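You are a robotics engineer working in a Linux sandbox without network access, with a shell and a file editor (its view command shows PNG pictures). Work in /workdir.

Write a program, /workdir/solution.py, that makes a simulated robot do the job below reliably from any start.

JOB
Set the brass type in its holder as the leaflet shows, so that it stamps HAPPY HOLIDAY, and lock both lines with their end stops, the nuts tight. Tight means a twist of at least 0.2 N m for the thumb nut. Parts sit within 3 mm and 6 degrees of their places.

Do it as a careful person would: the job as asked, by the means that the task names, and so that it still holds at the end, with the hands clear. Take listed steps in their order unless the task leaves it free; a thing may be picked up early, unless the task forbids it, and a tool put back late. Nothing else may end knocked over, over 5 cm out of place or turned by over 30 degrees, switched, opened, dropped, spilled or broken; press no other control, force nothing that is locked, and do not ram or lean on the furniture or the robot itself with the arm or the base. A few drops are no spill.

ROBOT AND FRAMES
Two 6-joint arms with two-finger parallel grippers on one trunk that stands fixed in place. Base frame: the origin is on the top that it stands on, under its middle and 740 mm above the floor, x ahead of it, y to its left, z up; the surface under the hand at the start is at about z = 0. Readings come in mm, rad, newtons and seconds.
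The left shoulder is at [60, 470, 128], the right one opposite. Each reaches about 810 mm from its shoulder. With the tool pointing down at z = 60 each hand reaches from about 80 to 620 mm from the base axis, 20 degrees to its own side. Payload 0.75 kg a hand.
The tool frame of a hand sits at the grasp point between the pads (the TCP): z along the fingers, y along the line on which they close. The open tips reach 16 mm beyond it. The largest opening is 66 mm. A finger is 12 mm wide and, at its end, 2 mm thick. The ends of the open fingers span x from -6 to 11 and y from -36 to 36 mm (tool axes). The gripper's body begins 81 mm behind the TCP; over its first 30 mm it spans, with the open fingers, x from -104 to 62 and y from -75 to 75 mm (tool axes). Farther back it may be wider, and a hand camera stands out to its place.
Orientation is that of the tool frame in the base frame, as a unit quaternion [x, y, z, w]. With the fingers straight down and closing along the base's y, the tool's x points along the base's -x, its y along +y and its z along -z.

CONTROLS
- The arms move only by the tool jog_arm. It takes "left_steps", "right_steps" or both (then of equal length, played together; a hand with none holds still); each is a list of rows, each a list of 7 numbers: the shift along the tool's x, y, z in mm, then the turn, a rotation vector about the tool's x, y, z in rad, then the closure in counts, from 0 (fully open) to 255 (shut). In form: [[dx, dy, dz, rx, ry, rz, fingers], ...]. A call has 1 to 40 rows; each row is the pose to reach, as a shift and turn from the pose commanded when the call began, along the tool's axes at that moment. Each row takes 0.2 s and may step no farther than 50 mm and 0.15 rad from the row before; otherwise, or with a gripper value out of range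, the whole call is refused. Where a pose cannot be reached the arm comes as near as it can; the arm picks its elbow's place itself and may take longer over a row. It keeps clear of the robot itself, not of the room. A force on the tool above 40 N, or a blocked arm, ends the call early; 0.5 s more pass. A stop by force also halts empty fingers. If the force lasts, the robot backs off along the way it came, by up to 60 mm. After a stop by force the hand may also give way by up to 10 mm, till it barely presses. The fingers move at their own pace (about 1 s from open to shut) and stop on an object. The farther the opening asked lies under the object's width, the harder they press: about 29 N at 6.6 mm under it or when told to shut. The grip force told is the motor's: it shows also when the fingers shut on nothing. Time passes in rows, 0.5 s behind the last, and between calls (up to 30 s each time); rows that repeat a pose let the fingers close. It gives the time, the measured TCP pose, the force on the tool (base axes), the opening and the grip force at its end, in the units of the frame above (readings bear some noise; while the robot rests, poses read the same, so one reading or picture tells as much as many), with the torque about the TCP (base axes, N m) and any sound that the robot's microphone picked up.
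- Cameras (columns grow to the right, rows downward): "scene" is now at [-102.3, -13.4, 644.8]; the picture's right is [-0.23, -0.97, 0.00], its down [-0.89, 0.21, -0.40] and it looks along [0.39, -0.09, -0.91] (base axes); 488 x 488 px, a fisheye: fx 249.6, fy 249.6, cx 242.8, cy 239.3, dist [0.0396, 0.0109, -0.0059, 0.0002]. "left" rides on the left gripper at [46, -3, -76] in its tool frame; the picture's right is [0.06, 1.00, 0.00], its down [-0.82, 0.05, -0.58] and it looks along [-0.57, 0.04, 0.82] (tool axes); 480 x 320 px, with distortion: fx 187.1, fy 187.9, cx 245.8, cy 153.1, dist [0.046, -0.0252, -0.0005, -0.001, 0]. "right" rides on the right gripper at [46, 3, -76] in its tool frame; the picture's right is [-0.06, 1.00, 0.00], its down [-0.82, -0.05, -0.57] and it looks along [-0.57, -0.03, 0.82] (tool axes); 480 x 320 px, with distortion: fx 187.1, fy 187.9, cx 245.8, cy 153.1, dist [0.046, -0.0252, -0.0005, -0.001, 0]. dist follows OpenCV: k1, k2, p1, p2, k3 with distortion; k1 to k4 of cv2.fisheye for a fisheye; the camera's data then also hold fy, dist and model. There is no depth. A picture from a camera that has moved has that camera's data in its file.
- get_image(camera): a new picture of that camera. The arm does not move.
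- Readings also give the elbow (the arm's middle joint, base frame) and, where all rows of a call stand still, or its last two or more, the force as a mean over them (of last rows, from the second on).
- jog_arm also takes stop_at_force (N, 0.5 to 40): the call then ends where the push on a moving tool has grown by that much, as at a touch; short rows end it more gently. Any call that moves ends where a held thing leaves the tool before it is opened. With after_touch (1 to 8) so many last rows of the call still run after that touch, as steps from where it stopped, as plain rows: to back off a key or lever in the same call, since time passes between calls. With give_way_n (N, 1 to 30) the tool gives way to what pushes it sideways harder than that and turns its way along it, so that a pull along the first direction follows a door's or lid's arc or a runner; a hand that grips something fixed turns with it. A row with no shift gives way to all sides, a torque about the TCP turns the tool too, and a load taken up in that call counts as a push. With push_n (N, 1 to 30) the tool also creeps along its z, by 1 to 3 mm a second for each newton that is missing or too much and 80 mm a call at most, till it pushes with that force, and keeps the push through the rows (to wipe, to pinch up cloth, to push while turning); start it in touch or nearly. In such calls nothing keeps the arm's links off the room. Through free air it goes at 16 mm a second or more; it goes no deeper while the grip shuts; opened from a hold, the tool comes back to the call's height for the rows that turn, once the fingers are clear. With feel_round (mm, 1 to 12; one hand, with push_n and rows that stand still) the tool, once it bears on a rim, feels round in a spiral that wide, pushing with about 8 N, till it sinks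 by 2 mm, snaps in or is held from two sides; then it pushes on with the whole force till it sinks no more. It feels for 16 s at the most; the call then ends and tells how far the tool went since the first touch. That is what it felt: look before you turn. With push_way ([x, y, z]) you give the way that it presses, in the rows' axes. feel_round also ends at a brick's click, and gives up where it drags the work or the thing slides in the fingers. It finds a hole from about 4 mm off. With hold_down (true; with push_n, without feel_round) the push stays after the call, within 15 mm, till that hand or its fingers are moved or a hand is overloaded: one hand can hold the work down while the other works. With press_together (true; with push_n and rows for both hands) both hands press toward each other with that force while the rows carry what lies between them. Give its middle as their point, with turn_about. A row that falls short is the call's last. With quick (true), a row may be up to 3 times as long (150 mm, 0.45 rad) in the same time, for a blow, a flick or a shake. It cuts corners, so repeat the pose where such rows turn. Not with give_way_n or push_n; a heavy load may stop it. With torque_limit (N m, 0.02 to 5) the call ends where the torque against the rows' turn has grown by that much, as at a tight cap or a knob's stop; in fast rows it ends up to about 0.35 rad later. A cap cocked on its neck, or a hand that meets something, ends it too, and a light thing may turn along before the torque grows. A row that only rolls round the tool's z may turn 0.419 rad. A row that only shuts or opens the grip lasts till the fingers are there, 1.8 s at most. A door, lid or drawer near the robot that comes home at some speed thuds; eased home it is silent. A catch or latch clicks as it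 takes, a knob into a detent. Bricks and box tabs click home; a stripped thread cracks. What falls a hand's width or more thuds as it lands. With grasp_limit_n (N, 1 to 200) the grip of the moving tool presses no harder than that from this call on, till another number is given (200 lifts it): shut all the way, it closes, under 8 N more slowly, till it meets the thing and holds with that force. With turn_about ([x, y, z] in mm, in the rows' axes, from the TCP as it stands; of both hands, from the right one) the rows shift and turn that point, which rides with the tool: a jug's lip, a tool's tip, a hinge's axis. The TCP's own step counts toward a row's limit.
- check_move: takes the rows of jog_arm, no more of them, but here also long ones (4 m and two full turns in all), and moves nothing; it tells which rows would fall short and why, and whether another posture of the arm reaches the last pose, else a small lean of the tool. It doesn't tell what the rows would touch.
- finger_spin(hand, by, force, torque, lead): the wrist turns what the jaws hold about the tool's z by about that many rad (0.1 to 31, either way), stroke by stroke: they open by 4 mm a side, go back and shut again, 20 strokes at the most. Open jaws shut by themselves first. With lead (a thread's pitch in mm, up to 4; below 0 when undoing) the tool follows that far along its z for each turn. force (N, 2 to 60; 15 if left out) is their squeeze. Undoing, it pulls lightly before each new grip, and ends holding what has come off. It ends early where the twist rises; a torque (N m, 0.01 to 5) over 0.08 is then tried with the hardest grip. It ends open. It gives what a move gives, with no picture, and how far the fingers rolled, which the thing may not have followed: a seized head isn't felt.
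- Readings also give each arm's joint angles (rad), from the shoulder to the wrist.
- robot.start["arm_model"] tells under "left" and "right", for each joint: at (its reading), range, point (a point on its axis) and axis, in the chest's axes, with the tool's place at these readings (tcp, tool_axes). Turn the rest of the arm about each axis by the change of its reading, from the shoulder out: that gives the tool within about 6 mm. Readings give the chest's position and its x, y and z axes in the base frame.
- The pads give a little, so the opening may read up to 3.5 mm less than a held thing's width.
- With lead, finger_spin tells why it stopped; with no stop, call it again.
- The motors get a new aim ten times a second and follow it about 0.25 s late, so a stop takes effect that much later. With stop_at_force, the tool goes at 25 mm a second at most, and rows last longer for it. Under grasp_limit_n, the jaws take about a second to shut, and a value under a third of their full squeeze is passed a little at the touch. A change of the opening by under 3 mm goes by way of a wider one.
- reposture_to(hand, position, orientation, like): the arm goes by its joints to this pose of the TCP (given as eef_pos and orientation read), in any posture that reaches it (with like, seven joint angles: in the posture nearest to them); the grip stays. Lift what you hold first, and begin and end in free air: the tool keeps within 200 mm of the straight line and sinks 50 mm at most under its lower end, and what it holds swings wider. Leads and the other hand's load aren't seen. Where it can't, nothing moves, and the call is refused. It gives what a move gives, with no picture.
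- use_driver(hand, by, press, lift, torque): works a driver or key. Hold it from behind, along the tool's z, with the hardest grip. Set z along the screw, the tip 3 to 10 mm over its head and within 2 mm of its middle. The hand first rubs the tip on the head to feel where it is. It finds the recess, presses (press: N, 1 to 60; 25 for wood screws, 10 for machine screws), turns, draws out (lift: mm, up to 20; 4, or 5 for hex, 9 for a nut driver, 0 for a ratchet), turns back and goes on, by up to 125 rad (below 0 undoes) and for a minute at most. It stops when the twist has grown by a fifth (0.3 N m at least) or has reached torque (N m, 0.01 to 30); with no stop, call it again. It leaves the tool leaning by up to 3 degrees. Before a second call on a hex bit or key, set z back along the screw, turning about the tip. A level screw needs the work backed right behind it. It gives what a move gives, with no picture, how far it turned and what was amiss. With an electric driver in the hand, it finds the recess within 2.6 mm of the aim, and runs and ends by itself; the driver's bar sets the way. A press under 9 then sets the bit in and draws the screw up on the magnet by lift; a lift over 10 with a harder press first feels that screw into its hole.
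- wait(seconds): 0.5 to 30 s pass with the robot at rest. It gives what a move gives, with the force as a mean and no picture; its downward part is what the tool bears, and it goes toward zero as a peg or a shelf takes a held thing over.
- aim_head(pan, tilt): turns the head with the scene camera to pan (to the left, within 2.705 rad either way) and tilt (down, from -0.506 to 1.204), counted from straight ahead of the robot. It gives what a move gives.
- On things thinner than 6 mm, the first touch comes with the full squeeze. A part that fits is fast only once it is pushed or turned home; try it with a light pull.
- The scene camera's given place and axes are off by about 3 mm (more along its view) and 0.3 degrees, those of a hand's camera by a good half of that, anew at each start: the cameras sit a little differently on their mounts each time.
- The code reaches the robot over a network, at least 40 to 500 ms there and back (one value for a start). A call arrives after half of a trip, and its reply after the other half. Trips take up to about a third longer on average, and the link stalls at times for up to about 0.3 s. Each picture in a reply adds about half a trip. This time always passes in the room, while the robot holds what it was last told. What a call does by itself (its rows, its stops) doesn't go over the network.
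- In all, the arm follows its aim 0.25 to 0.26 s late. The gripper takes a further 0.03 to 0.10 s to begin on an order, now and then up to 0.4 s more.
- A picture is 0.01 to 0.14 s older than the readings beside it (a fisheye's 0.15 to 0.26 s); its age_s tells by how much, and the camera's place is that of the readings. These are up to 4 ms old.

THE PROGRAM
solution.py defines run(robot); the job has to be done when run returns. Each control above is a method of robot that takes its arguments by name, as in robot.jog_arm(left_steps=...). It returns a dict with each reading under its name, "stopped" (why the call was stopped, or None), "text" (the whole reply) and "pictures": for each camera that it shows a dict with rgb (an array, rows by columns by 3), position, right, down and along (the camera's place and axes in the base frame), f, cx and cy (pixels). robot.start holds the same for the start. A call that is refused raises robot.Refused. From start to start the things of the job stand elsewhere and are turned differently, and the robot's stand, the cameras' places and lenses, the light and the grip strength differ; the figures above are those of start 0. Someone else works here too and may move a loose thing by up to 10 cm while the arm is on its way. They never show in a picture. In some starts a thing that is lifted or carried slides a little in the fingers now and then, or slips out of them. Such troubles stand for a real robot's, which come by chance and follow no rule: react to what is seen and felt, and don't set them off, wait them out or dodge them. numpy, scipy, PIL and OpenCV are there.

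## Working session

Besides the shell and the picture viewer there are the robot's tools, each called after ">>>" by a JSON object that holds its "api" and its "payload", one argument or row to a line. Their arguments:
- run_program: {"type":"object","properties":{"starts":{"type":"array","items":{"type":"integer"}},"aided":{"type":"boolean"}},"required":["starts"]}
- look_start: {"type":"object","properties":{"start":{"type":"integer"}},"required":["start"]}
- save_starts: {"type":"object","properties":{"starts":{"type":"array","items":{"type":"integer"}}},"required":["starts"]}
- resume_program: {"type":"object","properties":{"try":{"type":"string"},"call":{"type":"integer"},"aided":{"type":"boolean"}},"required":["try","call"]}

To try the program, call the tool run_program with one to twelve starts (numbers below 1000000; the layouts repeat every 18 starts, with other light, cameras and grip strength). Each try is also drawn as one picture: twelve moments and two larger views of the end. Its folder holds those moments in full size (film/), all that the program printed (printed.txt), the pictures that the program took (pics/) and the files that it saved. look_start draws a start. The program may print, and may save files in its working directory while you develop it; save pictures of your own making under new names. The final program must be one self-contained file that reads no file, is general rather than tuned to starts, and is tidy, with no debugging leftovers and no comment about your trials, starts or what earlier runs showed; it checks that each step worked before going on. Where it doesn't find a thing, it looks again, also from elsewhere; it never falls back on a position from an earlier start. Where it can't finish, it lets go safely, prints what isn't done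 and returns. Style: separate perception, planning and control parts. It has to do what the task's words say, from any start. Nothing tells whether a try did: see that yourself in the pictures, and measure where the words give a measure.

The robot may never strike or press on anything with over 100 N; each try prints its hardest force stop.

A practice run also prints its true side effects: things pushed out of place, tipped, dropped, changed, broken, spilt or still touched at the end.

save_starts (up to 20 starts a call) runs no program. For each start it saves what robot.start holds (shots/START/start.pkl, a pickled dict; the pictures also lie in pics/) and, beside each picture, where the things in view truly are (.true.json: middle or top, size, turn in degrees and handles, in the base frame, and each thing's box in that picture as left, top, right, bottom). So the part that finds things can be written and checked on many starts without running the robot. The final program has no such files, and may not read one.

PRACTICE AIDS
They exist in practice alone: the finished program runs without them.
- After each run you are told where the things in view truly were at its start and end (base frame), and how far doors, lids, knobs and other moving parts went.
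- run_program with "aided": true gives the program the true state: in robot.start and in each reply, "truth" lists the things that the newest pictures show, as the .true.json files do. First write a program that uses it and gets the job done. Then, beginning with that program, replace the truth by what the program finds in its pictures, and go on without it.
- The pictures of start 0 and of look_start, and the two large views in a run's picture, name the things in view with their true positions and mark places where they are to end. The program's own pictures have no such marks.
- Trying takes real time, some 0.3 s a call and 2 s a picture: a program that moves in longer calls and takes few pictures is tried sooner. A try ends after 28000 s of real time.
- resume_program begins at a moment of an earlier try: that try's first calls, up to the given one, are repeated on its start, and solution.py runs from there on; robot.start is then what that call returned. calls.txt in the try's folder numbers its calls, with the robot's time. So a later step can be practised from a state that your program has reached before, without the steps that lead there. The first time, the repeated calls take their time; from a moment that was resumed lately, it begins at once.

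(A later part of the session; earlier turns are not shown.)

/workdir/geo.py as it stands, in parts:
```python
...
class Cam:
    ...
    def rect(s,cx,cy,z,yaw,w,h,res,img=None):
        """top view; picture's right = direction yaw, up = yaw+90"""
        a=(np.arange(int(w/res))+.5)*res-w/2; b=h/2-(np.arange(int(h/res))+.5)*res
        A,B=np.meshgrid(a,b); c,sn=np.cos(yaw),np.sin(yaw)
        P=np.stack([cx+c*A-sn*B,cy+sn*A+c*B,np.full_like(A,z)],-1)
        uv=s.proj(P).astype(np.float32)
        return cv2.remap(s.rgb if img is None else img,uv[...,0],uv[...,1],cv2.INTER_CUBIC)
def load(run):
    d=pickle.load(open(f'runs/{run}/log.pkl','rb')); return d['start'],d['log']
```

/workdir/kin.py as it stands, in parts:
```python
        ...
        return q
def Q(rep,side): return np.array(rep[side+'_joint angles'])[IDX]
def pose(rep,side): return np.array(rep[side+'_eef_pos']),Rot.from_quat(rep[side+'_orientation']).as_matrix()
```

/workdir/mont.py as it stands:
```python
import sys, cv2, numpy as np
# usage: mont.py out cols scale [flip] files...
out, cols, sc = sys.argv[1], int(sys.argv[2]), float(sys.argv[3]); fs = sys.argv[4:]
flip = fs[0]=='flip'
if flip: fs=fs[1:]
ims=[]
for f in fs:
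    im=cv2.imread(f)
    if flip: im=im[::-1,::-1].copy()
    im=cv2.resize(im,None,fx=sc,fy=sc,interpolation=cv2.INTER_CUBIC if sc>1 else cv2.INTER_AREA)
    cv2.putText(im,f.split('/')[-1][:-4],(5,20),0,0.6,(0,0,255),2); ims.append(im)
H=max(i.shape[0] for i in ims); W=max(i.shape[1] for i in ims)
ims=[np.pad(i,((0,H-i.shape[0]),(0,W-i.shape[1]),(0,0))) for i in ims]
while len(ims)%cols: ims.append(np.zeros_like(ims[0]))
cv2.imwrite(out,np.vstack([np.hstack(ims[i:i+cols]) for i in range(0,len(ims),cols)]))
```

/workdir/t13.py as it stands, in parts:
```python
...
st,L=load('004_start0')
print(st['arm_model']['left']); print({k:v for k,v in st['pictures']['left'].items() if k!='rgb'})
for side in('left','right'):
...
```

```bash
cd /workdir
cat > chain.py <<'E'
import numpy as np
from scipy.spatial.transform import Rotation
def rot(axis, angle):
    c, s = np.cos(angle), np.sin(angle)
    return np.array({'x': [[1, 0, 0], [0, c, -s], [0, s, c]], 'y': [[c, 0, s], [0, 1, 0], [-s, 0, c]], 'z': [[c, -s, 0], [s, c, 0], [0, 0, 1]]}[axis], float)
def frame(position=(0, 0, 0), rotation=None):
    T = np.eye(4); T[:3, 3] = position
    if rotation is not None: T[:3, :3] = rotation
    return T
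def wrap(a): return (a + np.pi) % (2 * np.pi) - np.pi
class Chain:
    def __init__(self, start, side):
        model = start['arm_model'][side]
        used = [0, 1, 3, 4, 5, 6]
        points = np.array(model['point'])[used] + np.round(start['chest position'])
        tcp = np.array(model['tcp']) + np.round(start['chest position'])
        self.shoulder = points[1]
        self.signs = np.array([-1, 1, 1, -1, 1, -1]) if model['axis'][0][2] < 0 else np.ones(6)
        self.limits = np.sort(np.array(model['range'])[used] * self.signs[:, None], axis=1)
        upper = points[2] - points[1]
        self.upper = np.linalg.norm(upper)
        self.crank = np.arccos(upper[2] / self.upper) - model['at'][1]
        self.fore = np.linalg.norm(points[4] - points[2])
        self.hand = np.linalg.norm(tcp - points[4])
    def links(self, q):
        R1 = rot('z', q[0]); R3 = R1 @ rot('y', q[1] + q[2]); R4 = R3 @ rot('z', q[3]); R = R4 @ rot('y', q[4]) @ rot('z', q[5])
        elbow = self.shoulder + self.upper * R1 @ rot('y', q[1] + self.crank)[:, 2]
        wrist = elbow + self.fore * R3[:, 2]
        points = np.array([self.shoulder, self.shoulder, elbow, wrist, wrist, wrist])
        axes = np.array([R1[:, 2], R1[:, 1], R1[:, 1], R3[:, 2], R4[:, 1], R[:, 2]])
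        return frame(wrist + self.hand * R[:, 2], R), points, axes
    def pose(self, q): return self.links(q)[0]
    def joints(self, T):
        x, y, z = T[:3, 3] - self.hand * T[:3, 2] - self.shoulder
        span = np.sqrt(x * x + y * y + z * z)
        cosine = (span ** 2 - self.upper ** 2 - self.fore ** 2) / (2 * self.upper * self.fore)
        if abs(cosine) > 1: return None
        bend = np.arccos(cosine)
        lean = np.arccos(z / span) - np.arctan2(self.fore * np.sin(bend), self.upper + self.fore * cosine)
        waist = np.arctan2(y, x)
        W = (rot('z', waist) @ rot('y', lean + bend)).T @ T[:3, :3]
        return np.array([waist, lean - self.crank, bend + self.crank, np.arctan2(W[1, 2], W[0, 2]), np.arccos(np.clip(W[2, 2], -1, 1)), np.arctan2(W[2, 1], -W[2, 0])])
E
cat > solution.py <<'E'
import sys, pickle; sys.path.insert(0,'/workdir')
from chain import *
def run(robot):
    LOG=[]
    for side,sg in(('left',1),('right',-1)):
        C=Chain(robot.start,side); S={}
        def meas(r): return np.array(r[side+'_joint angles'])[[0,1,3,4,5,6]]*C.signs
        def repo(q):
            T=C.pose(q); like=np.insert(q*C.signs,2,0)
            r=robot.reposture_to(hand=side,position=T[:3,3].tolist(),orientation=Rotation.from_matrix(T[:3,:3]).as_quat().tolist(),like=like.tolist()); S['T']=T; LOG.append((side,'repo',q,meas(r),r[side+'_eef_pos']))
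        def go(qs,tag):
            rows=[]
            for q in qs:
                D=np.linalg.inv(S['T'])@C.pose(q); rows.append([*D[:3,3].tolist(),*Rotation.from_matrix(D[:3,:3]).as_rotvec().tolist(),0])
            r=robot.jog_arm(**{side+'_steps':rows}); S['T']=C.pose(qs[-1]); LOG.append((side,tag,qs,meas(r),r[side+'_eef_pos']))
            if r['stopped']: print(r['stopped'])
        for r,z,tilt in((200,110,0),(320,110,0),(440,110,0),(560,110,0),(640,110,-.5),(400,220,0)):
            R=rot('z',sg*-.15); q0=C.joints(frame(C.shoulder*[1,1,0]+R@[r,0,z],R@rot('y',np.pi+tilt))); repo(q0); q=q0
            for d in(1,-1):
                s=np.radians(np.array([1,-1,1,1,-1,1])*d); q1=q0+1.5*s
                go([q+(q1-q)*k for k in(.3,.6,.85,1,1,1)],'edge'); q=q1
                for inc in(.1,.25): q=q+inc*s; go([q,q],'inc')
                if r in(320,560): go([q]*10,'hold')
            if r==440:
                for d in(1,-1,1):
                    s=np.radians(np.array([1,-1,1,1,-1,1])*d); q=q+1.6*s; go([q,q],'jump')
        repo(C.joints(frame([150,650*sg,250],rot('z',sg)@rot('y',np.pi))))
    pickle.dump((robot.start['arm_model'],LOG),open('log.pkl','wb'))
E
python3 - <<'E'
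import pickle,sys; sys.path.insert(0,'/workdir')
from chain import *
np.set_printoptions(suppress=True,precision=3)
for s in (0,5,11):
  st=pickle.load(open(f'/workdir/shots/{s}/start.pkl','rb'))
  for side in('left','right'):
    C=Chain(st,side); T=frame(st[side+'_eef_pos'],Rotation.from_quat(st[side+'_orientation']).as_matrix()); q=C.joints(T)
    print(C.shoulder,np.array([C.upper,C.crank,C.fore,C.hand]),q-np.array(st[side+'_joint angles'])[[0,1,3,4,5,6]]*C.signs,abs(C.pose(q)-T).max()<1e-9)
E
```

```text
[ 60. 470. 128.] [305.882   0.196 300.095 199.827] [ 0.001 -0.     0.002 -0.    -0.002  0.001] True
[  60. -470.  128.] [305.898   0.196 299.971 199.722] [ 0.     0.     0.    -0.001 -0.002  0.   ] True
[ 60. 470. 128.] [305.889   0.196 300.042 199.823] [-0.001  0.    -0.     0.002 -0.001  0.   ] True
[  60. -470.  128.] [305.866   0.196 299.996 199.839] [ 0.001  0.001 -0.001 -0.001 -0.    -0.001] True
[ 60. 470. 128.] [305.901   0.196 299.965 199.721] [ 0.    -0.     0.001  0.002 -0.    -0.002] True
[  60. -470.  128.] [305.931   0.196 299.931 199.723] [ 0.001 -0.001  0.002 -0.003 -0.003  0.002] True
```

>>> {"api": "run_program", "payload": {
  "starts": [0,4,9]
}}

```text
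start 0: the program ran to its end; ended at 156 s after 100 calls; force stops 4, the hardest at 121 N; side effects: none; picture: runs/007_start0/film.png
truly, at the start (base frame, mm): brass star type middle [408.0, -264.0, 12.0], turned -48.0 degrees; brass type letter h middle [292.0, 277.0, 17.0], turned -44.0 degrees; brass type letter a middle [207.0, -121.0, 17.0], turned -91.0 degrees; brass type letter p middle [259.0, 367.0, 17.0], turned -12.0 degrees; brass type letter p middle [370.0, 155.0, 12.0], turned -92.0 degrees; brass type letter y middle [206.0, -217.0, 17.0], turned -91.0 degrees; brass star type middle [207.0, 469.0, 12.0], turned 166.0 degrees; brass type letter h middle [132.0, 325.0, 12.0], turned 146.0 degrees; brass type letter o middle [368.0, -116.0, 12.0], turned 147.0 degrees; brass type letter l middle [371.0, 74.0, 12.0], turned -29.0 degrees; brass type letter i middle [20.0, -237.0, 12.0], turned 15.0 degrees; brass type letter d middle [143.0, 19.0, 12.0], turned -94.0 degrees; brass type letter a middle [263.0, -122.0, 17.0], turned -91.0 degrees; brass type letter y middle [262.0, -218.0, 17.0], turned -91.0 degrees; end stop middle [-48.0, 94.0, 5.0], turned 48.0 degrees; end stop middle [-53.0, -105.0, 5.0], turned 21.0 degrees
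truly, at the end (base frame, mm): brass star type middle [408.0, -264.0, 12.0], turned -48.0 degrees; brass type letter h middle [291.0, 277.0, 17.0], turned -44.0 degrees; brass type letter a middle [207.0, -121.0, 17.0], turned -91.0 degrees; brass type letter p middle [258.0, 368.0, 17.0], turned -12.0 degrees; brass type letter p middle [331.0, 145.0, 12.0], turned -73.0 degrees; brass type letter y middle [206.0, -217.0, 17.0], turned -91.0 degrees; brass star type middle [207.0, 469.0, 12.0], turned 166.0 degrees; brass type letter h middle [132.0, 325.0, 12.0], turned 146.0 degrees; brass type letter o middle [368.0, -116.0, 12.0], turned 147.0 degrees; brass type letter l middle [358.0, 70.0, 12.0], turned -4.0 degrees; brass type letter i middle [20.0, -237.0, 12.0], turned 15.0 degrees; brass type letter d middle [143.0, 19.0, 12.0], turned -94.0 degrees; brass type letter a middle [263.0, -122.0, 17.0], turned -91.0 degrees; brass type letter y middle [262.0, -218.0, 17.0], turned -91.0 degrees; end stop middle [-48.0, 94.0, 5.0], turned 48.0 degrees; end stop middle [-53.0, -105.0, 5.0], turned 21.0 degrees

start 4: the program ran to its end; ended at 155 s after 100 calls; force stops 0; side effects: none; picture: runs/007_start4/film.png
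truly, at the start (base frame, mm): brass star type middle [434.0, 103.0, 12.0], turned 145.0 degrees; brass type letter h middle [372.0, 403.0, 17.0], turned -99.0 degrees; brass type letter a middle [359.0, -34.0, 17.0], turned -113.0 degrees; brass type letter p middle [94.0, 293.0, 12.0], turned 157.0 degrees; brass type letter p middle [470.0, 148.0, 12.0], turned 168.0 degrees; brass type letter y middle [322.0, -122.0, 17.0], turned -113.0 degrees; brass star type middle [333.0, 597.0, 12.0], turned 6.0 degrees; brass type letter h middle [331.0, 507.0, 17.0], turned -99.0 degrees; brass type letter o middle [436.0, -173.0, 9.0], turned 155.0 degrees; brass type letter l middle [439.0, 253.0, 12.0], turned 18.0 degrees; brass type letter i middle [235.0, 102.0, 12.0], turned -144.0 degrees; brass type letter d middle [154.0, 326.0, 12.0], turned 95.0 degrees; brass type letter a middle [411.0, -55.0, 17.0], turned -113.0 degrees; brass type letter y middle [373.0, -144.0, 17.0], turned -113.0 degrees; end stop middle [234.0, 278.0, 5.0], turned -87.0 degrees; end stop middle [172.0, 158.0, 5.0], turned -63.0 degrees
truly, at the end (base frame, mm): brass star type middle [434.0, 103.0, 12.0], turned 145.0 degrees; brass type letter h middle [372.0, 403.0, 17.0], turned -99.0 degrees; brass type letter a middle [359.0, -34.0, 17.0], turned -113.0 degrees; brass type letter p middle [94.0, 293.0, 12.0], turned 157.0 degrees; brass type letter p middle [470.0, 148.0, 12.0], turned 168.0 degrees; brass type letter y middle [322.0, -122.0, 17.0], turned -113.0 degrees; brass star type middle [333.0, 597.0, 12.0], turned 6.0 degrees; brass type letter h middle [331.0, 507.0, 17.0], turned -99.0 degrees; brass type letter o middle [436.0, -173.0, 9.0], turned 155.0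 degrees; brass type letter l middle [439.0, 253.0, 12.0], turned 18.0 degrees; brass type letter i middle [235.0, 102.0, 12.0], turned -144.0 degrees; brass type letter d middle [154.0, 326.0, 12.0], turned 95.0 degrees; brass type letter a middle [411.0, -55.0, 17.0], turned -113.0 degrees; brass type letter y middle [373.0, -144.0, 17.0], turned -113.0 degrees; end stop middle [234.0, 278.0, 5.0], turned -87.0 degrees; end stop middle [172.0, 158.0, 5.0], turned -63.0 degrees

start 9: the program ran to its end; ended at 143 s after 100 calls; force stops 0; side effects: none; picture: runs/007_start9/film.png
truly, at the start (base frame, mm): brass star type middle [487.0, -43.0, 12.0], turned 159.0 degrees; brass type letter h middle [377.0, 395.0, 17.0], turned -88.0 degrees; brass type letter a middle [342.0, -43.0, 17.0], turned -90.0 degrees; brass type letter p middle [212.0, 598.0, 12.0], turned -119.0 degrees; brass type letter p middle [562.0, 395.0, 12.0], turned -84.0 degrees; brass type letter y middle [342.0, -139.0, 17.0], turned -90.0 degrees; brass star type middle [468.0, 590.0, 12.0], turned -21.0 degrees; brass type letter h middle [317.0, 488.0, 17.0], turned -88.0 degrees; brass type letter o middle [451.0, 28.0, 12.0], turned 4.0 degrees; brass type letter l middle [487.0, 235.0, 12.0], turned 109.0 degrees; brass type letter i middle [135.0, 55.0, 12.0], turned 164.0 degrees; brass type letter d middle [454.0, 320.0, 12.0], turned 98.0 degrees; brass type letter a middle [398.0, -43.0, 17.0], turned -90.0 degrees; brass type letter y middle [398.0, -139.0, 17.0], turned -90.0 degrees; end stop middle [186.0, 306.0, 5.0], turned 50.0 degrees; end stop middle [263.0, 32.0, 5.0], turned -67.0 degrees
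truly, at the end (base frame, mm): brass star type middle [487.0, -43.0, 12.0], turned 159.0 degrees; brass type letter h middle [377.0, 395.0, 17.0], turned -88.0 degrees; brass type letter a middle [342.0, -43.0, 17.0], turned -90.0 degrees; brass type letter p middle [212.0, 598.0, 12.0], turned -119.0 degrees; brass type letter p middle [562.0, 395.0, 12.0], turned -84.0 degrees; brass type letter y middle [342.0, -139.0, 17.0], turned -90.0 degrees; brass star type middle [468.0, 590.0, 12.0], turned -21.0 degrees; brass type letter h middle [317.0, 488.0, 17.0], turned -88.0 degrees; brass type letter o middle [451.0, 28.0, 12.0], turned 4.0 degrees; brass type letter l middle [487.0, 235.0, 12.0], turned 109.0 degrees; brass type letter i middle [135.0, 55.0, 12.0], turned 164.0 degrees; brass type letter d middle [454.0, 320.0, 12.0], turned 98.0 degrees; brass type letter a middle [398.0, -43.0, 17.0], turned -90.0 degrees; brass type letter y middle [398.0, -139.0, 17.0], turned -90.0 degrees; end stop middle [186.0, 306.0, 5.0], turned 50.0 degrees; end stop middle [263.0, 32.0, 5.0], turned -67.0 degrees
```

```bash
cd /workdir && cat runs/007_start0/printed.txt | cut -c1-300; grep -n -i "stop" runs/007_start0/calls.txt | cut -c1-200 | head; cat > t14.py <<'E'
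import pickle,numpy as np
np.set_printoptions(suppress=True,linewidth=200,precision=2,floatmode='fixed',sign=' ')
for s in (4,9):
    m,L=pickle.load(open(f'runs/007_start{s}/log.pkl','rb'))
    last=None
    for side,tag,qs,q,p in L:
        if s==9 and side=='right' : continue
        qc=qs if tag=='repo' else qs[-1]
        if s==4 and side=='left' or tag in('edge',): print(s,side[0],'%5s'%tag,'lag',np.degrees(qc-q),'moved',np.degrees(q-last) if last is not None and tag!='repo' else np.array(p))
        last=q
E
python3 t14.py
```

```text
4 l  repo lag [ 0.11 -0.56  0.06 -0.00 -0.15  0.00] moved [ 257.00  440.20  108.30]
4 l  edge lag [ 0.30 -0.86  0.18  0.12 -0.05  0.18] moved [ 1.32 -1.20  1.38  1.38 -1.60  1.32]
4 l   inc lag [ 0.28 -0.78  0.06  0.22 -0.15  0.22] moved [ 0.11 -0.17  0.23  0.00  0.00  0.06]
4 l   inc lag [ 0.13 -0.63 -0.21  0.13  0.00  0.36] moved [ 0.40 -0.40  0.52  0.34 -0.40  0.11]
4 l  edge lag [-0.07  0.02 -0.87 -0.18  0.03 -0.01] moved [-3.15  2.69 -2.69 -3.04  3.32 -2.98]
4 l   inc lag [ 0.00 -0.11 -0.85 -0.28  0.13  0.12] moved [-0.17  0.23 -0.11  0.00  0.00 -0.23]
4 l   inc lag [ 0.16 -0.26 -0.87 -0.25  0.09  0.16] moved [-0.40  0.40 -0.23 -0.29  0.29 -0.29]
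4 l  repo lag [ 0.00 -0.11 -0.97 -0.00 -0.31 -0.11] moved [ 370.10  423.10  105.40]
4 l  edge lag [ 0.12 -1.21  0.24  0.12 -0.44  0.01] moved [ 1.38 -0.40  0.29  1.38 -1.38  1.38]
4 l   inc lag [-0.00 -1.20  0.11  0.22 -0.42 -0.00] moved [ 0.23 -0.11  0.23  0.00 -0.11  0.11]
4 l   inc lag [ 0.07 -0.82 -0.21  0.13 -0.27  0.25] moved [ 0.17 -0.63  0.57  0.34 -0.40  0.00]
4 l  hold lag [ 0.07 -0.82 -0.33  0.13 -0.27  0.25] moved [ 0.00  0.00  0.11  0.00  0.00  0.00]
4 l  edge lag [-0.01 -0.22 -0.58 -0.30 -0.25 -0.01] moved [-3.27  2.75 -3.09 -2.92  3.32 -3.09]
4 l   inc lag [ 0.12 -0.17 -0.68 -0.40 -0.15  0.12] moved [-0.23  0.06  0.00  0.00  0.00 -0.23]
4 l   inc lag [-0.13 -0.27 -0.70 -0.07  0.10 -0.25] moved [ 0.00  0.34 -0.23 -0.57  0.00  0.11]
4 l  hold lag [-0.13 -0.33 -0.65 -0.07 -0.01 -0.25] moved [ 0.00  0.06 -0.06  0.00  0.11  0.00]
4 l  repo lag [ 0.00 -0.23 -0.88  0.11 -0.00 -0.17] moved [ 490.90  404.40  103.50]
4 l  edge lag [ 0.12 -1.73 -0.24  0.12 -0.01  0.12] moved [ 1.38  0.00  0.86  1.49 -1.49  1.20]
4 l   inc lag [ 0.11 -1.72 -0.14  0.22 -0.11  0.22] moved [ 0.11 -0.11  0.00  0.00  0.00  0.00]
4 l   inc lag [ 0.25 -1.80 -0.00 -0.04 -0.36 -0.04] moved [ 0.11 -0.17  0.11  0.52  0.00  0.52]
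4 l  edge lag [-0.18 -0.16 -1.35 -0.18  0.41 -0.18] moved [-2.92  1.72 -2.01 -3.21  2.58 -3.21]
4 l   inc lag [-0.28 -0.06 -1.27 -0.28  0.51 -0.22] moved [ 0.00  0.00 -0.17  0.00  0.00 -0.06]
4 l   inc lag [-0.13 -0.27 -0.78 -0.25 -0.16 -0.13] moved [-0.40  0.46 -0.74 -0.29  0.92 -0.34]
4 l  jump lag [-0.14 -1.87  0.48  0.27 -0.78 -0.14] moved [ 1.60  0.00  0.34  1.09 -0.97  1.60]
4 l  jump lag [-0.13 -0.39 -0.38 -0.25 -0.33 -0.07] moved [-1.60  0.11 -0.74 -1.09  1.15 -1.66]
4 l  jump lag [-0.02 -1.82  0.42  0.04 -0.38 -0.08] moved [ 1.49 -0.17  0.80  1.32 -1.55  1.60]
4 l  repo lag [ 0.11 -0.44 -0.97  0.17  0.13  0.11] moved [ 610.60  385.00  100.80]
4 l  edge lag [ 0.12 -1.94  0.53  0.30 -0.69 -0.10] moved [ 1.49  0.00  0.00  1.38 -0.69  1.72]
4 l   inc lag [ 0.11 -1.92  0.51 -0.18 -0.50 -0.12] moved [ 0.11 -0.11  0.11  0.57 -0.29  0.11]
4 l   inc lag [ 0.13 -2.17  0.76  0.07 -0.75 -0.04] moved [ 0.23  0.00  0.00  0.00  0.00  0.17]
4 l  hold lag [ 0.13 -2.17  0.76  0.07 -0.75 -0.16] moved [ 0.00  0.00  0.00  0.00  0.00  0.11]
4 l  edge lag [-0.18 -0.43 -1.10 -0.18  0.08 -0.30] moved [-3.04  1.60 -1.49 -3.09  2.52 -3.21]
4 l   inc lag [-0.11 -0.33 -1.08 -0.28  0.18 -0.22] moved [-0.17  0.00 -0.11  0.00  0.00 -0.17]
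4 l   inc lag [-0.13 -0.08 -1.45 -0.36  0.43 -0.25] moved [-0.23  0.00  0.11 -0.17  0.00 -0.23]
4 l  hold lag [-0.13 -0.08 -1.45 -0.36  0.54 -0.25] moved [ 0.00  0.00  0.00  0.00 -0.11  0.00]
4 l  repo lag [ 0.11 -2.29  0.03 -0.11 -0.51  0.11] moved [ 690.20  373.30   83.50]
4 l  edge lag [ 0.01 -2.19 -0.13  0.41 -0.29 -0.28] moved [ 1.60 -1.60  1.66  0.97 -1.72  1.89]
4 l   inc lag [-0.00 -2.18 -0.15  0.51 -0.27 -0.29] moved [ 0.11 -0.11  0.11  0.00 -0.11  0.11]
4 l   inc lag [ 0.07 -2.14 -0.41  0.36 -0.24 -0.33] moved [ 0.17 -0.29  0.52  0.40 -0.29  0.29]
4 l  edge lag [-0.07 -0.28 -1.24 -0.30  0.19 -0.12] moved [-3.21  1.49 -2.52 -2.69  2.92 -3.55]
4 l   inc lag [ 0.00 -0.29 -1.17 -0.40  0.18  0.12] moved [-0.17  0.11 -0.17  0.00  0.11 -0.34]
4 l   inc lag [ 0.04 -0.22 -1.19 -0.53  0.26  0.16] moved [-0.29  0.17 -0.23 -0.11  0.17 -0.29]
4 l  repo lag [ 0.11 -1.65  0.20  0.11  0.10  0.11] moved [ 458.70  408.50  209.20]
4 l  edge lag [ 0.30 -1.31 -0.30  0.01 -0.31  0.18] moved [ 1.32 -1.83  2.01  1.60 -1.09  1.43]
4 l   inc lag [ 0.22 -1.41 -0.20  0.11 -0.30  0.11] moved [ 0.17  0.00  0.00  0.00 -0.11  0.17]
4 l   inc lag [ 0.13 -1.49 -0.12  0.07 -0.26  0.07] moved [ 0.34 -0.17  0.17  0.29 -0.29  0.29]
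4 l  edge lag [-0.18 -0.15 -0.95 -0.12  0.23 -0.18] moved [-3.04  2.01 -2.52 -3.15  2.86 -3.09]
4 l   inc lag [-0.28 -0.16 -0.99 -0.22  0.33 -0.22] moved [ 0.00  0.11 -0.06  0.00  0.00 -0.06]
4 l   inc lag [-0.25 -0.31 -0.90 -0.25  0.06 -0.13] moved [-0.29  0.40 -0.34 -0.23  0.52 -0.34]
4 l  repo lag [ 0.35 -0.62  0.05 -0.00  0.15  0.35] moved [ 152.10  651.30  248.10]
4 r  edge lag [ 0.07 -0.56  0.18  0.18 -0.58  0.01] moved [ 1.03 -1.60  1.38  1.32 -1.09  0.97]
4 r  edge lag [-0.01 -0.25 -0.93 -0.18  0.30  0.10] moved [-3.32  3.09 -2.52 -3.09  2.92 -3.50]
4 r  edge lag [ 0.01 -1.20  0.01  0.53 -0.45 -0.10] moved [ 1.60 -0.46  0.69  1.26 -1.49  1.60]
4 r  edge lag [-0.30  0.02 -1.10 -0.41  0.43 -0.18] moved [-2.92  2.01 -2.18 -2.86  2.52 -2.81]
4 r  edge lag [ 0.18 -1.61  0.05  0.18 -0.19  0.12] moved [ 1.49  0.00  0.40  1.43 -1.03  1.55]
4 r  edge lag [-0.12 -0.22 -1.06 -0.30  0.17 -0.01] moved [-3.09  1.78 -2.29 -2.69  2.81 -3.09]
4 r  edge lag [ 0.07 -1.83  0.32  0.30 -0.53 -0.10] moved [ 1.60  0.29 -0.52  1.38 -0.17  1.89]
4 r  edge lag [-0.18 -1.64  1.45 -0.01 -1.08 -0.18] moved [-3.15  2.92 -4.53 -3.27  3.95 -3.21]
4 r  edge lag [ 0.07 -2.48  0.28  0.30 -0.58  0.12] moved [ 1.60 -1.43  1.09  1.32 -1.20  1.38]
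4 r  edge lag [-0.12 -0.28 -1.46 -0.12  0.41 -0.18] moved [-3.09  1.09 -1.60 -3.09  2.29 -3.04]
4 r  edge lag [ 0.01 -1.54 -0.18  0.12 -0.09  0.12] moved [ 1.66 -1.38  1.60  1.55 -0.92  1.49]
4 r  edge lag [-0.01 -0.14 -0.66 -0.30  0.10  0.22] moved [-3.09  1.89 -2.69 -2.81  2.92 -3.32]
9 l  edge lag [ 0.12 -0.85  0.08  0.01 -0.29  0.30] moved [ 1.49 -1.43  1.60  1.60 -1.60  1.49]
9 l  edge lag [-0.07 -0.09 -0.92 -0.12  0.19 -0.12] moved [-3.21  2.69 -2.41 -3.09  2.92 -3.09]
9 l  edge lag [ 0.12 -1.38  0.14  0.18 -0.56 -0.10] moved [ 1.60 -0.11  0.29  1.32 -1.26  2.01]
9 l  edge lag [-0.01 -0.22 -0.86 -0.41  0.37  0.10] moved [-3.21  2.23 -2.41 -2.81  2.46 -3.38]
9 l  edge lag [ 0.01 -1.74  0.24  0.30 -0.60 -0.22] moved [ 1.49  0.11  0.23  1.49 -0.74  1.60]
9 l  edge lag [-0.07 -0.46 -0.64 -0.18 -0.12 -0.41] moved [-3.15  2.01 -2.69 -3.04  3.32 -2.86]
9 l  edge lag [ 0.12 -2.02 -0.33  0.18 -0.03  0.01] moved [ 1.60  0.06  1.09  1.43 -1.60  1.66]
9 l  edge lag [-0.01 -0.34 -0.81 -0.01 -0.01 -0.18] moved [-3.21  1.49 -2.64 -3.38  3.09 -3.09]
9 l  edge lag [ 0.01 -2.38  0.19  0.41 -0.54 -0.10] moved [ 1.60 -1.55  1.38  1.20 -1.66  1.78]
9 l  edge lag [-0.07 -0.18 -1.21 -0.12  0.29 -0.12] moved [-3.21  1.15 -2.29 -2.98  2.81 -3.38]
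9 l  edge lag [ 0.12 -1.66  0.06  0.18 -0.32 -0.10] moved [ 1.60 -1.26  1.26  1.43 -0.69  1.60]
9 l  edge lag [-0.07 -0.27 -0.87 -0.12 -0.02 -0.01] moved [-3.15  2.12 -2.46 -2.86  3.09 -3.27]
```

View /workdir/runs/007_start0/film.png

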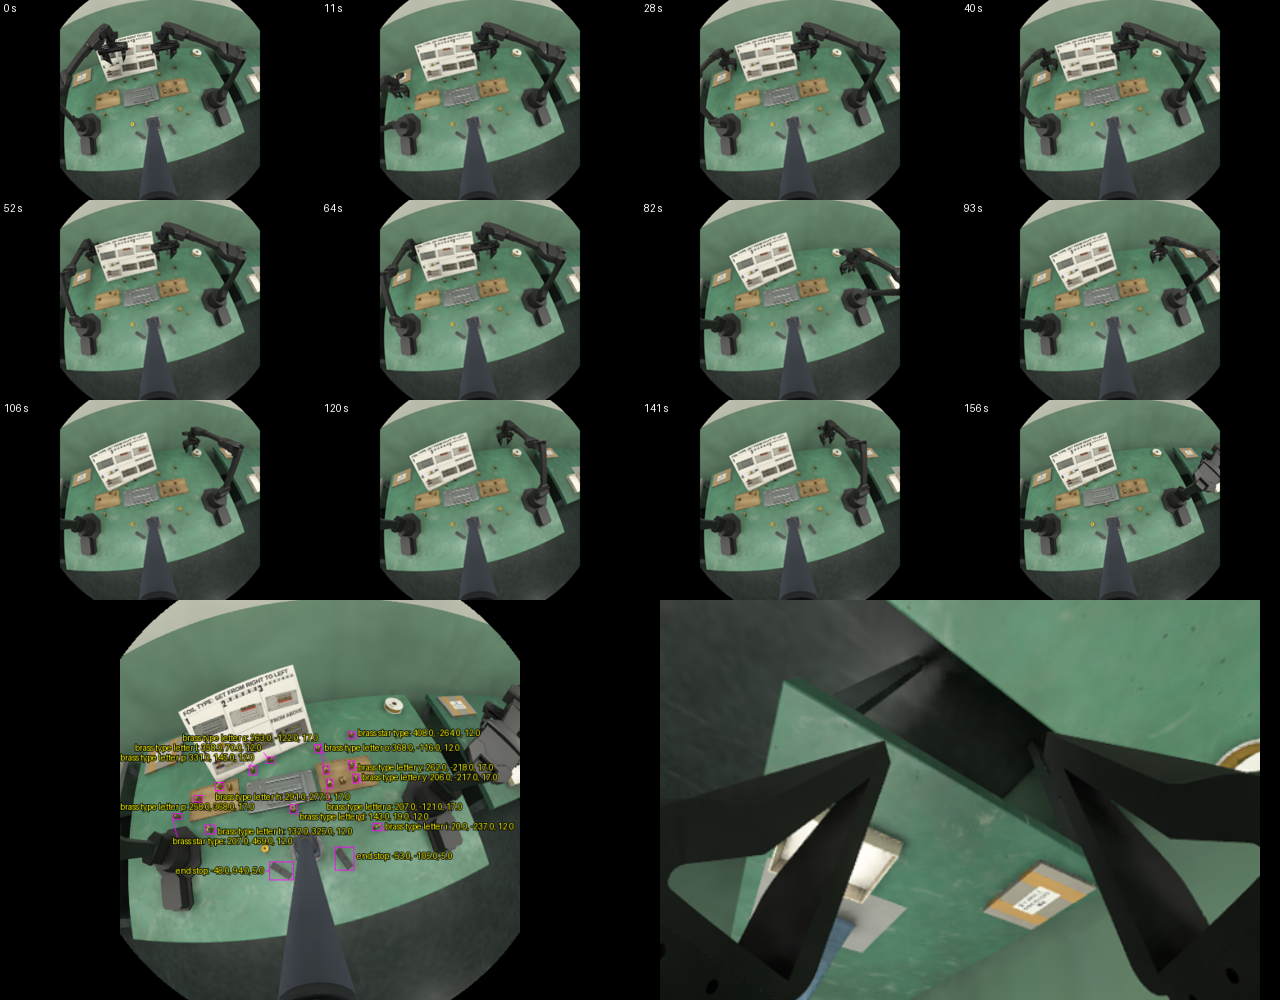

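```bash
cd /workdir
cat > solution.py <<'E'
import sys, pickle, re; sys.path.insert(0,'/workdir')
from chain import *
def run(robot):
    side='left'; C=Chain(robot.start,side)
    T=frame([250,350,200],rot('y',np.pi)); q=C.joints(T)
    robot.reposture_to(hand='right',position=[200,-600,220],orientation=[0,1,0,0],like=robot.start['right_joint angles'])
    robot.reposture_to(hand=side,position=T[:3,3].tolist(),orientation=[0,1,0,0],like=np.insert(q*C.signs,2,0).tolist())
    def chk(Ts):
        rows=[]
        for X in Ts:
            D=np.linalg.inv(T)@X; rows.append([*D[:3,3].tolist(),*Rotation.from_matrix(D[:3,:3]).as_rotvec().tolist(),0])
        r=robot.check_move(left_steps=rows); return r
    first=True
    for yaw in (0,-90,-178,-45):
        R=rot('z',np.radians(yaw))@rot('y',np.pi)
        for z in (20,80):
            out=[]
            for x in (-140,-110,-80,-50,-20,10,40,70,100,130):
                ys=list(range(200,-1,-8)); r=chk([frame([x,y,z],R) for y in ys])
                k=r.get('left hand would fall short')
                if k and first: print(str(k)[:600]); first=False
                out.append((x,str(k)[:110] if k else None))
            pickle.dump(out,open(f'o_{yaw}_{z}.pkl','wb'))
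    robot.aim_head(pan=0,tilt=1.204); robot.get_image(camera='scene')
    X=frame([160,300,130],rot('z',-2.05)@rot('y',np.pi-.35))
    robot.reposture_to(hand=side,position=X[:3,3].tolist(),orientation=Rotation.from_matrix(X[:3,:3]).as_quat().tolist(),like=np.insert(C.joints(X)*C.signs,2,0).tolist()); robot.get_image(camera='left')
    X=frame([0,280,130],rot('z',-1.57)@rot('y',np.pi-.35))
    robot.reposture_to(hand=side,position=X[:3,3].tolist(),orientation=Rotation.from_matrix(X[:3,:3]).as_quat().tolist(),like=np.insert(C.joints(X)*C.signs,2,0).tolist()); robot.get_image(camera='left')
E
```

```text
(no output)
```

>>> {"api": "run_program", "payload": {
  "starts": [9],
  "aided": true
}}

```text
start 9: the program ran to its end; ended at 20 s after 88 calls; force stops 0; side effects: none; picture: runs/008_start9/film.png
truly, at the start (base frame, mm): brass star type middle [487.0, -43.0, 12.0], turned 159.0 degrees; brass type letter h middle [377.0, 395.0, 17.0], turned -88.0 degrees; brass type letter a middle [342.0, -43.0, 17.0], turned -90.0 degrees; brass type letter p middle [212.0, 598.0, 12.0], turned -119.0 degrees; brass type letter p middle [562.0, 395.0, 12.0], turned -84.0 degrees; brass type letter y middle [342.0, -139.0, 17.0], turned -90.0 degrees; brass star type middle [468.0, 590.0, 12.0], turned -21.0 degrees; brass type letter h middle [317.0, 488.0, 17.0], turned -88.0 degrees; brass type letter o middle [451.0, 28.0, 12.0], turned 4.0 degrees; brass type letter l middle [487.0, 235.0, 12.0], turned 109.0 degrees; brass type letter i middle [135.0, 55.0, 12.0], turned 164.0 degrees; brass type letter d middle [454.0, 320.0, 12.0], turned 98.0 degrees; brass type letter a middle [398.0, -43.0, 17.0], turned -90.0 degrees; brass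 type letter y middle [398.0, -139.0, 17.0], turned -90.0 degrees; end stop middle [186.0, 306.0, 5.0], turned 50.0 degrees; end stop middle [263.0, 32.0, 5.0], turned -67.0 degrees
truly, at the end (base frame, mm): brass star type middle [487.0, -43.0, 12.0], turned 159.0 degrees; brass type letter h middle [377.0, 395.0, 17.0], turned -88.0 degrees; brass type letter a middle [342.0, -43.0, 17.0], turned -90.0 degrees; brass type letter p middle [212.0, 598.0, 12.0], turned -119.0 degrees; brass type letter p middle [562.0, 395.0, 12.0], turned -84.0 degrees; brass type letter y middle [342.0, -139.0, 17.0], turned -90.0 degrees; brass star type middle [468.0, 590.0, 12.0], turned -21.0 degrees; brass type letter h middle [317.0, 488.0, 17.0], turned -88.0 degrees; brass type letter o middle [451.0, 28.0, 12.0], turned 4.0 degrees; brass type letter l middle [487.0, 235.0, 12.0], turned 109.0 degrees; brass type letter i middle [135.0, 55.0, 12.0], turned 164.0 degrees; brass type letter d middle [454.0, 320.0, 12.0], turned 98.0 degrees; brass type letter a middle [398.0, -43.0, 17.0], turned -90.0 degrees; brass type letter y middle [398.0, -139.0, 17.0], turned -90.0 degrees; end stop middle [186.0, 306.0, 5.0], turned 50.0 degrees; end stop middle [263.0, 32.0, 5.0], turned -67.0 degrees
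row 22, 23, 24, 25, 26 (row 22: the arm would meet the robot's body; short by 4.0 mm and 0.0 rad; no clear posture reaches the last pose from here; it does with the tool turned by [0.0, -0.262, 0.0] rad about the base axes)
```

```bash
cd /workdir && python3 - <<'E'
import pickle,re
for yaw in (0,-90,-178,-45):
  for z in (20,80):
    o=pickle.load(open(f'runs/008_start9/o_{yaw}_{z}.pkl','rb')); s=''
    for x,k in o:
        if k is None: s+=f'{x}:ok '
        else:
            r=int(re.search(r'row (\d+)',k).group(1)); s+=f'{x}:{200-8*(r-1)} '
    print(yaw,z,s)
E
cat runs/008_start9/pics/*_scene.json | cut -c1-400; python3 mont.py v/a.png 3 1.3 $(ls runs/008_start9/pics/08*.png)
```

```text
0 20 -140:32 -110:40 -80:40 -50:88 -20:104 10:104 40:96 70:56 100:ok 130:ok 
0 80 -140:40 -110:40 -80:48 -50:88 -20:88 10:80 40:64 70:ok 100:ok 130:ok 
-90 20 -140:ok -110:ok -80:56 -50:120 -20:128 10:128 40:64 70:64 100:40 130:ok 
-90 80 -140:ok -110:32 -80:96 -50:128 -20:128 10:104 40:40 70:32 100:ok 130:ok 
-178 20 -140:ok -110:ok -80:32 -50:88 -20:104 10:104 40:96 70:40 100:40 130:ok 
-178 80 -140:ok -110:16 -80:48 -50:88 -20:88 10:80 40:56 70:40 100:16 130:ok 
-45 20 -140:ok -110:88 -80:104 -50:96 -20:72 10:96 40:96 70:72 100:40 130:ok 
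-45 80 -140:80 -110:104 -80:104 -50:72 -20:64 10:80 40:72 70:40 100:ok 130:ok 
{"position": [-103.1, 31.7, 650.1], "right": [0.4864, -0.8737, 0.0], "down": [-0.7661, -0.4265, -0.4808], "along": [0.42, 0.2339, -0.8769], "f": 249.6, "cx": 242.8, "cy": 239.3, "fy": 249.6, "dist": [0.0396, 0.0109, -0.0059, 0.0002], "model": "fisheye", "age_s": 0.238}{"position": [-104.2, 0.1, 642.1], "right": [0.002, -1.0, 0.0], "down": [-0.9322, -0.0019, -0.3618], "along": [0.3618, 0.0007, -0.9
```

View /workdir/v/a.png

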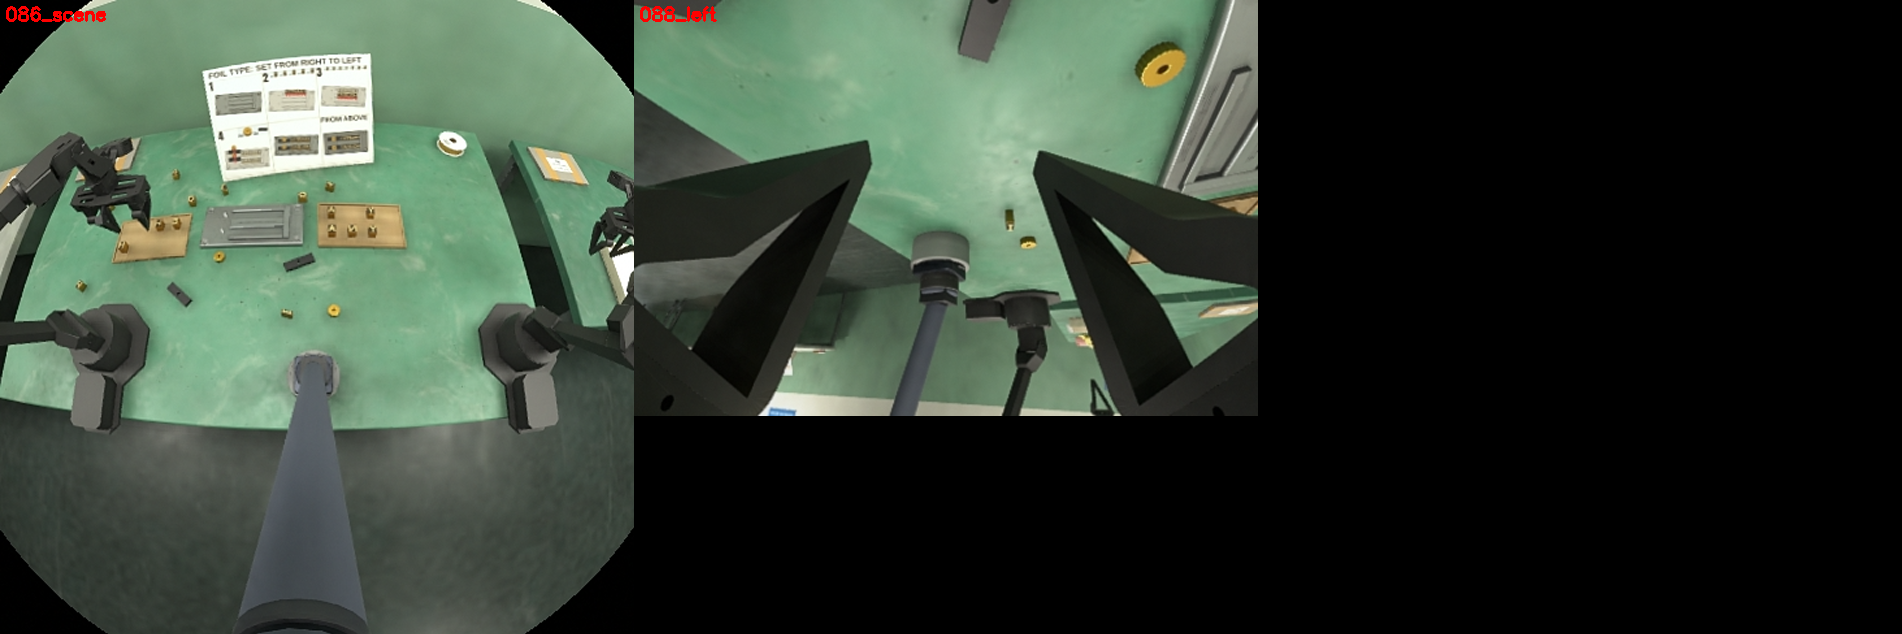

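```bash
cd /workdir && cat > t15.py <<'E'
from geo import *
ims=[]
for s in range(18):
    st=pickle.load(open(f'shots/{s}/start.pkl','rb')); c=Cam(st['pictures']['scene'])
    im=c.rect(300,0,8,-np.pi/2,1600,1000,3.2)[...,::-1].copy(); cv2.putText(im,str(s),(5,20),0,.7,(0,0,255),2); ims.append(im)
ims+=[ims[0]*0]*2
cv2.imwrite('v/a.png',np.vstack([np.hstack(ims[i:i+4]) for i in range(0,20,4)]))
E
python3 t15.py
```

```text
(no output)
```

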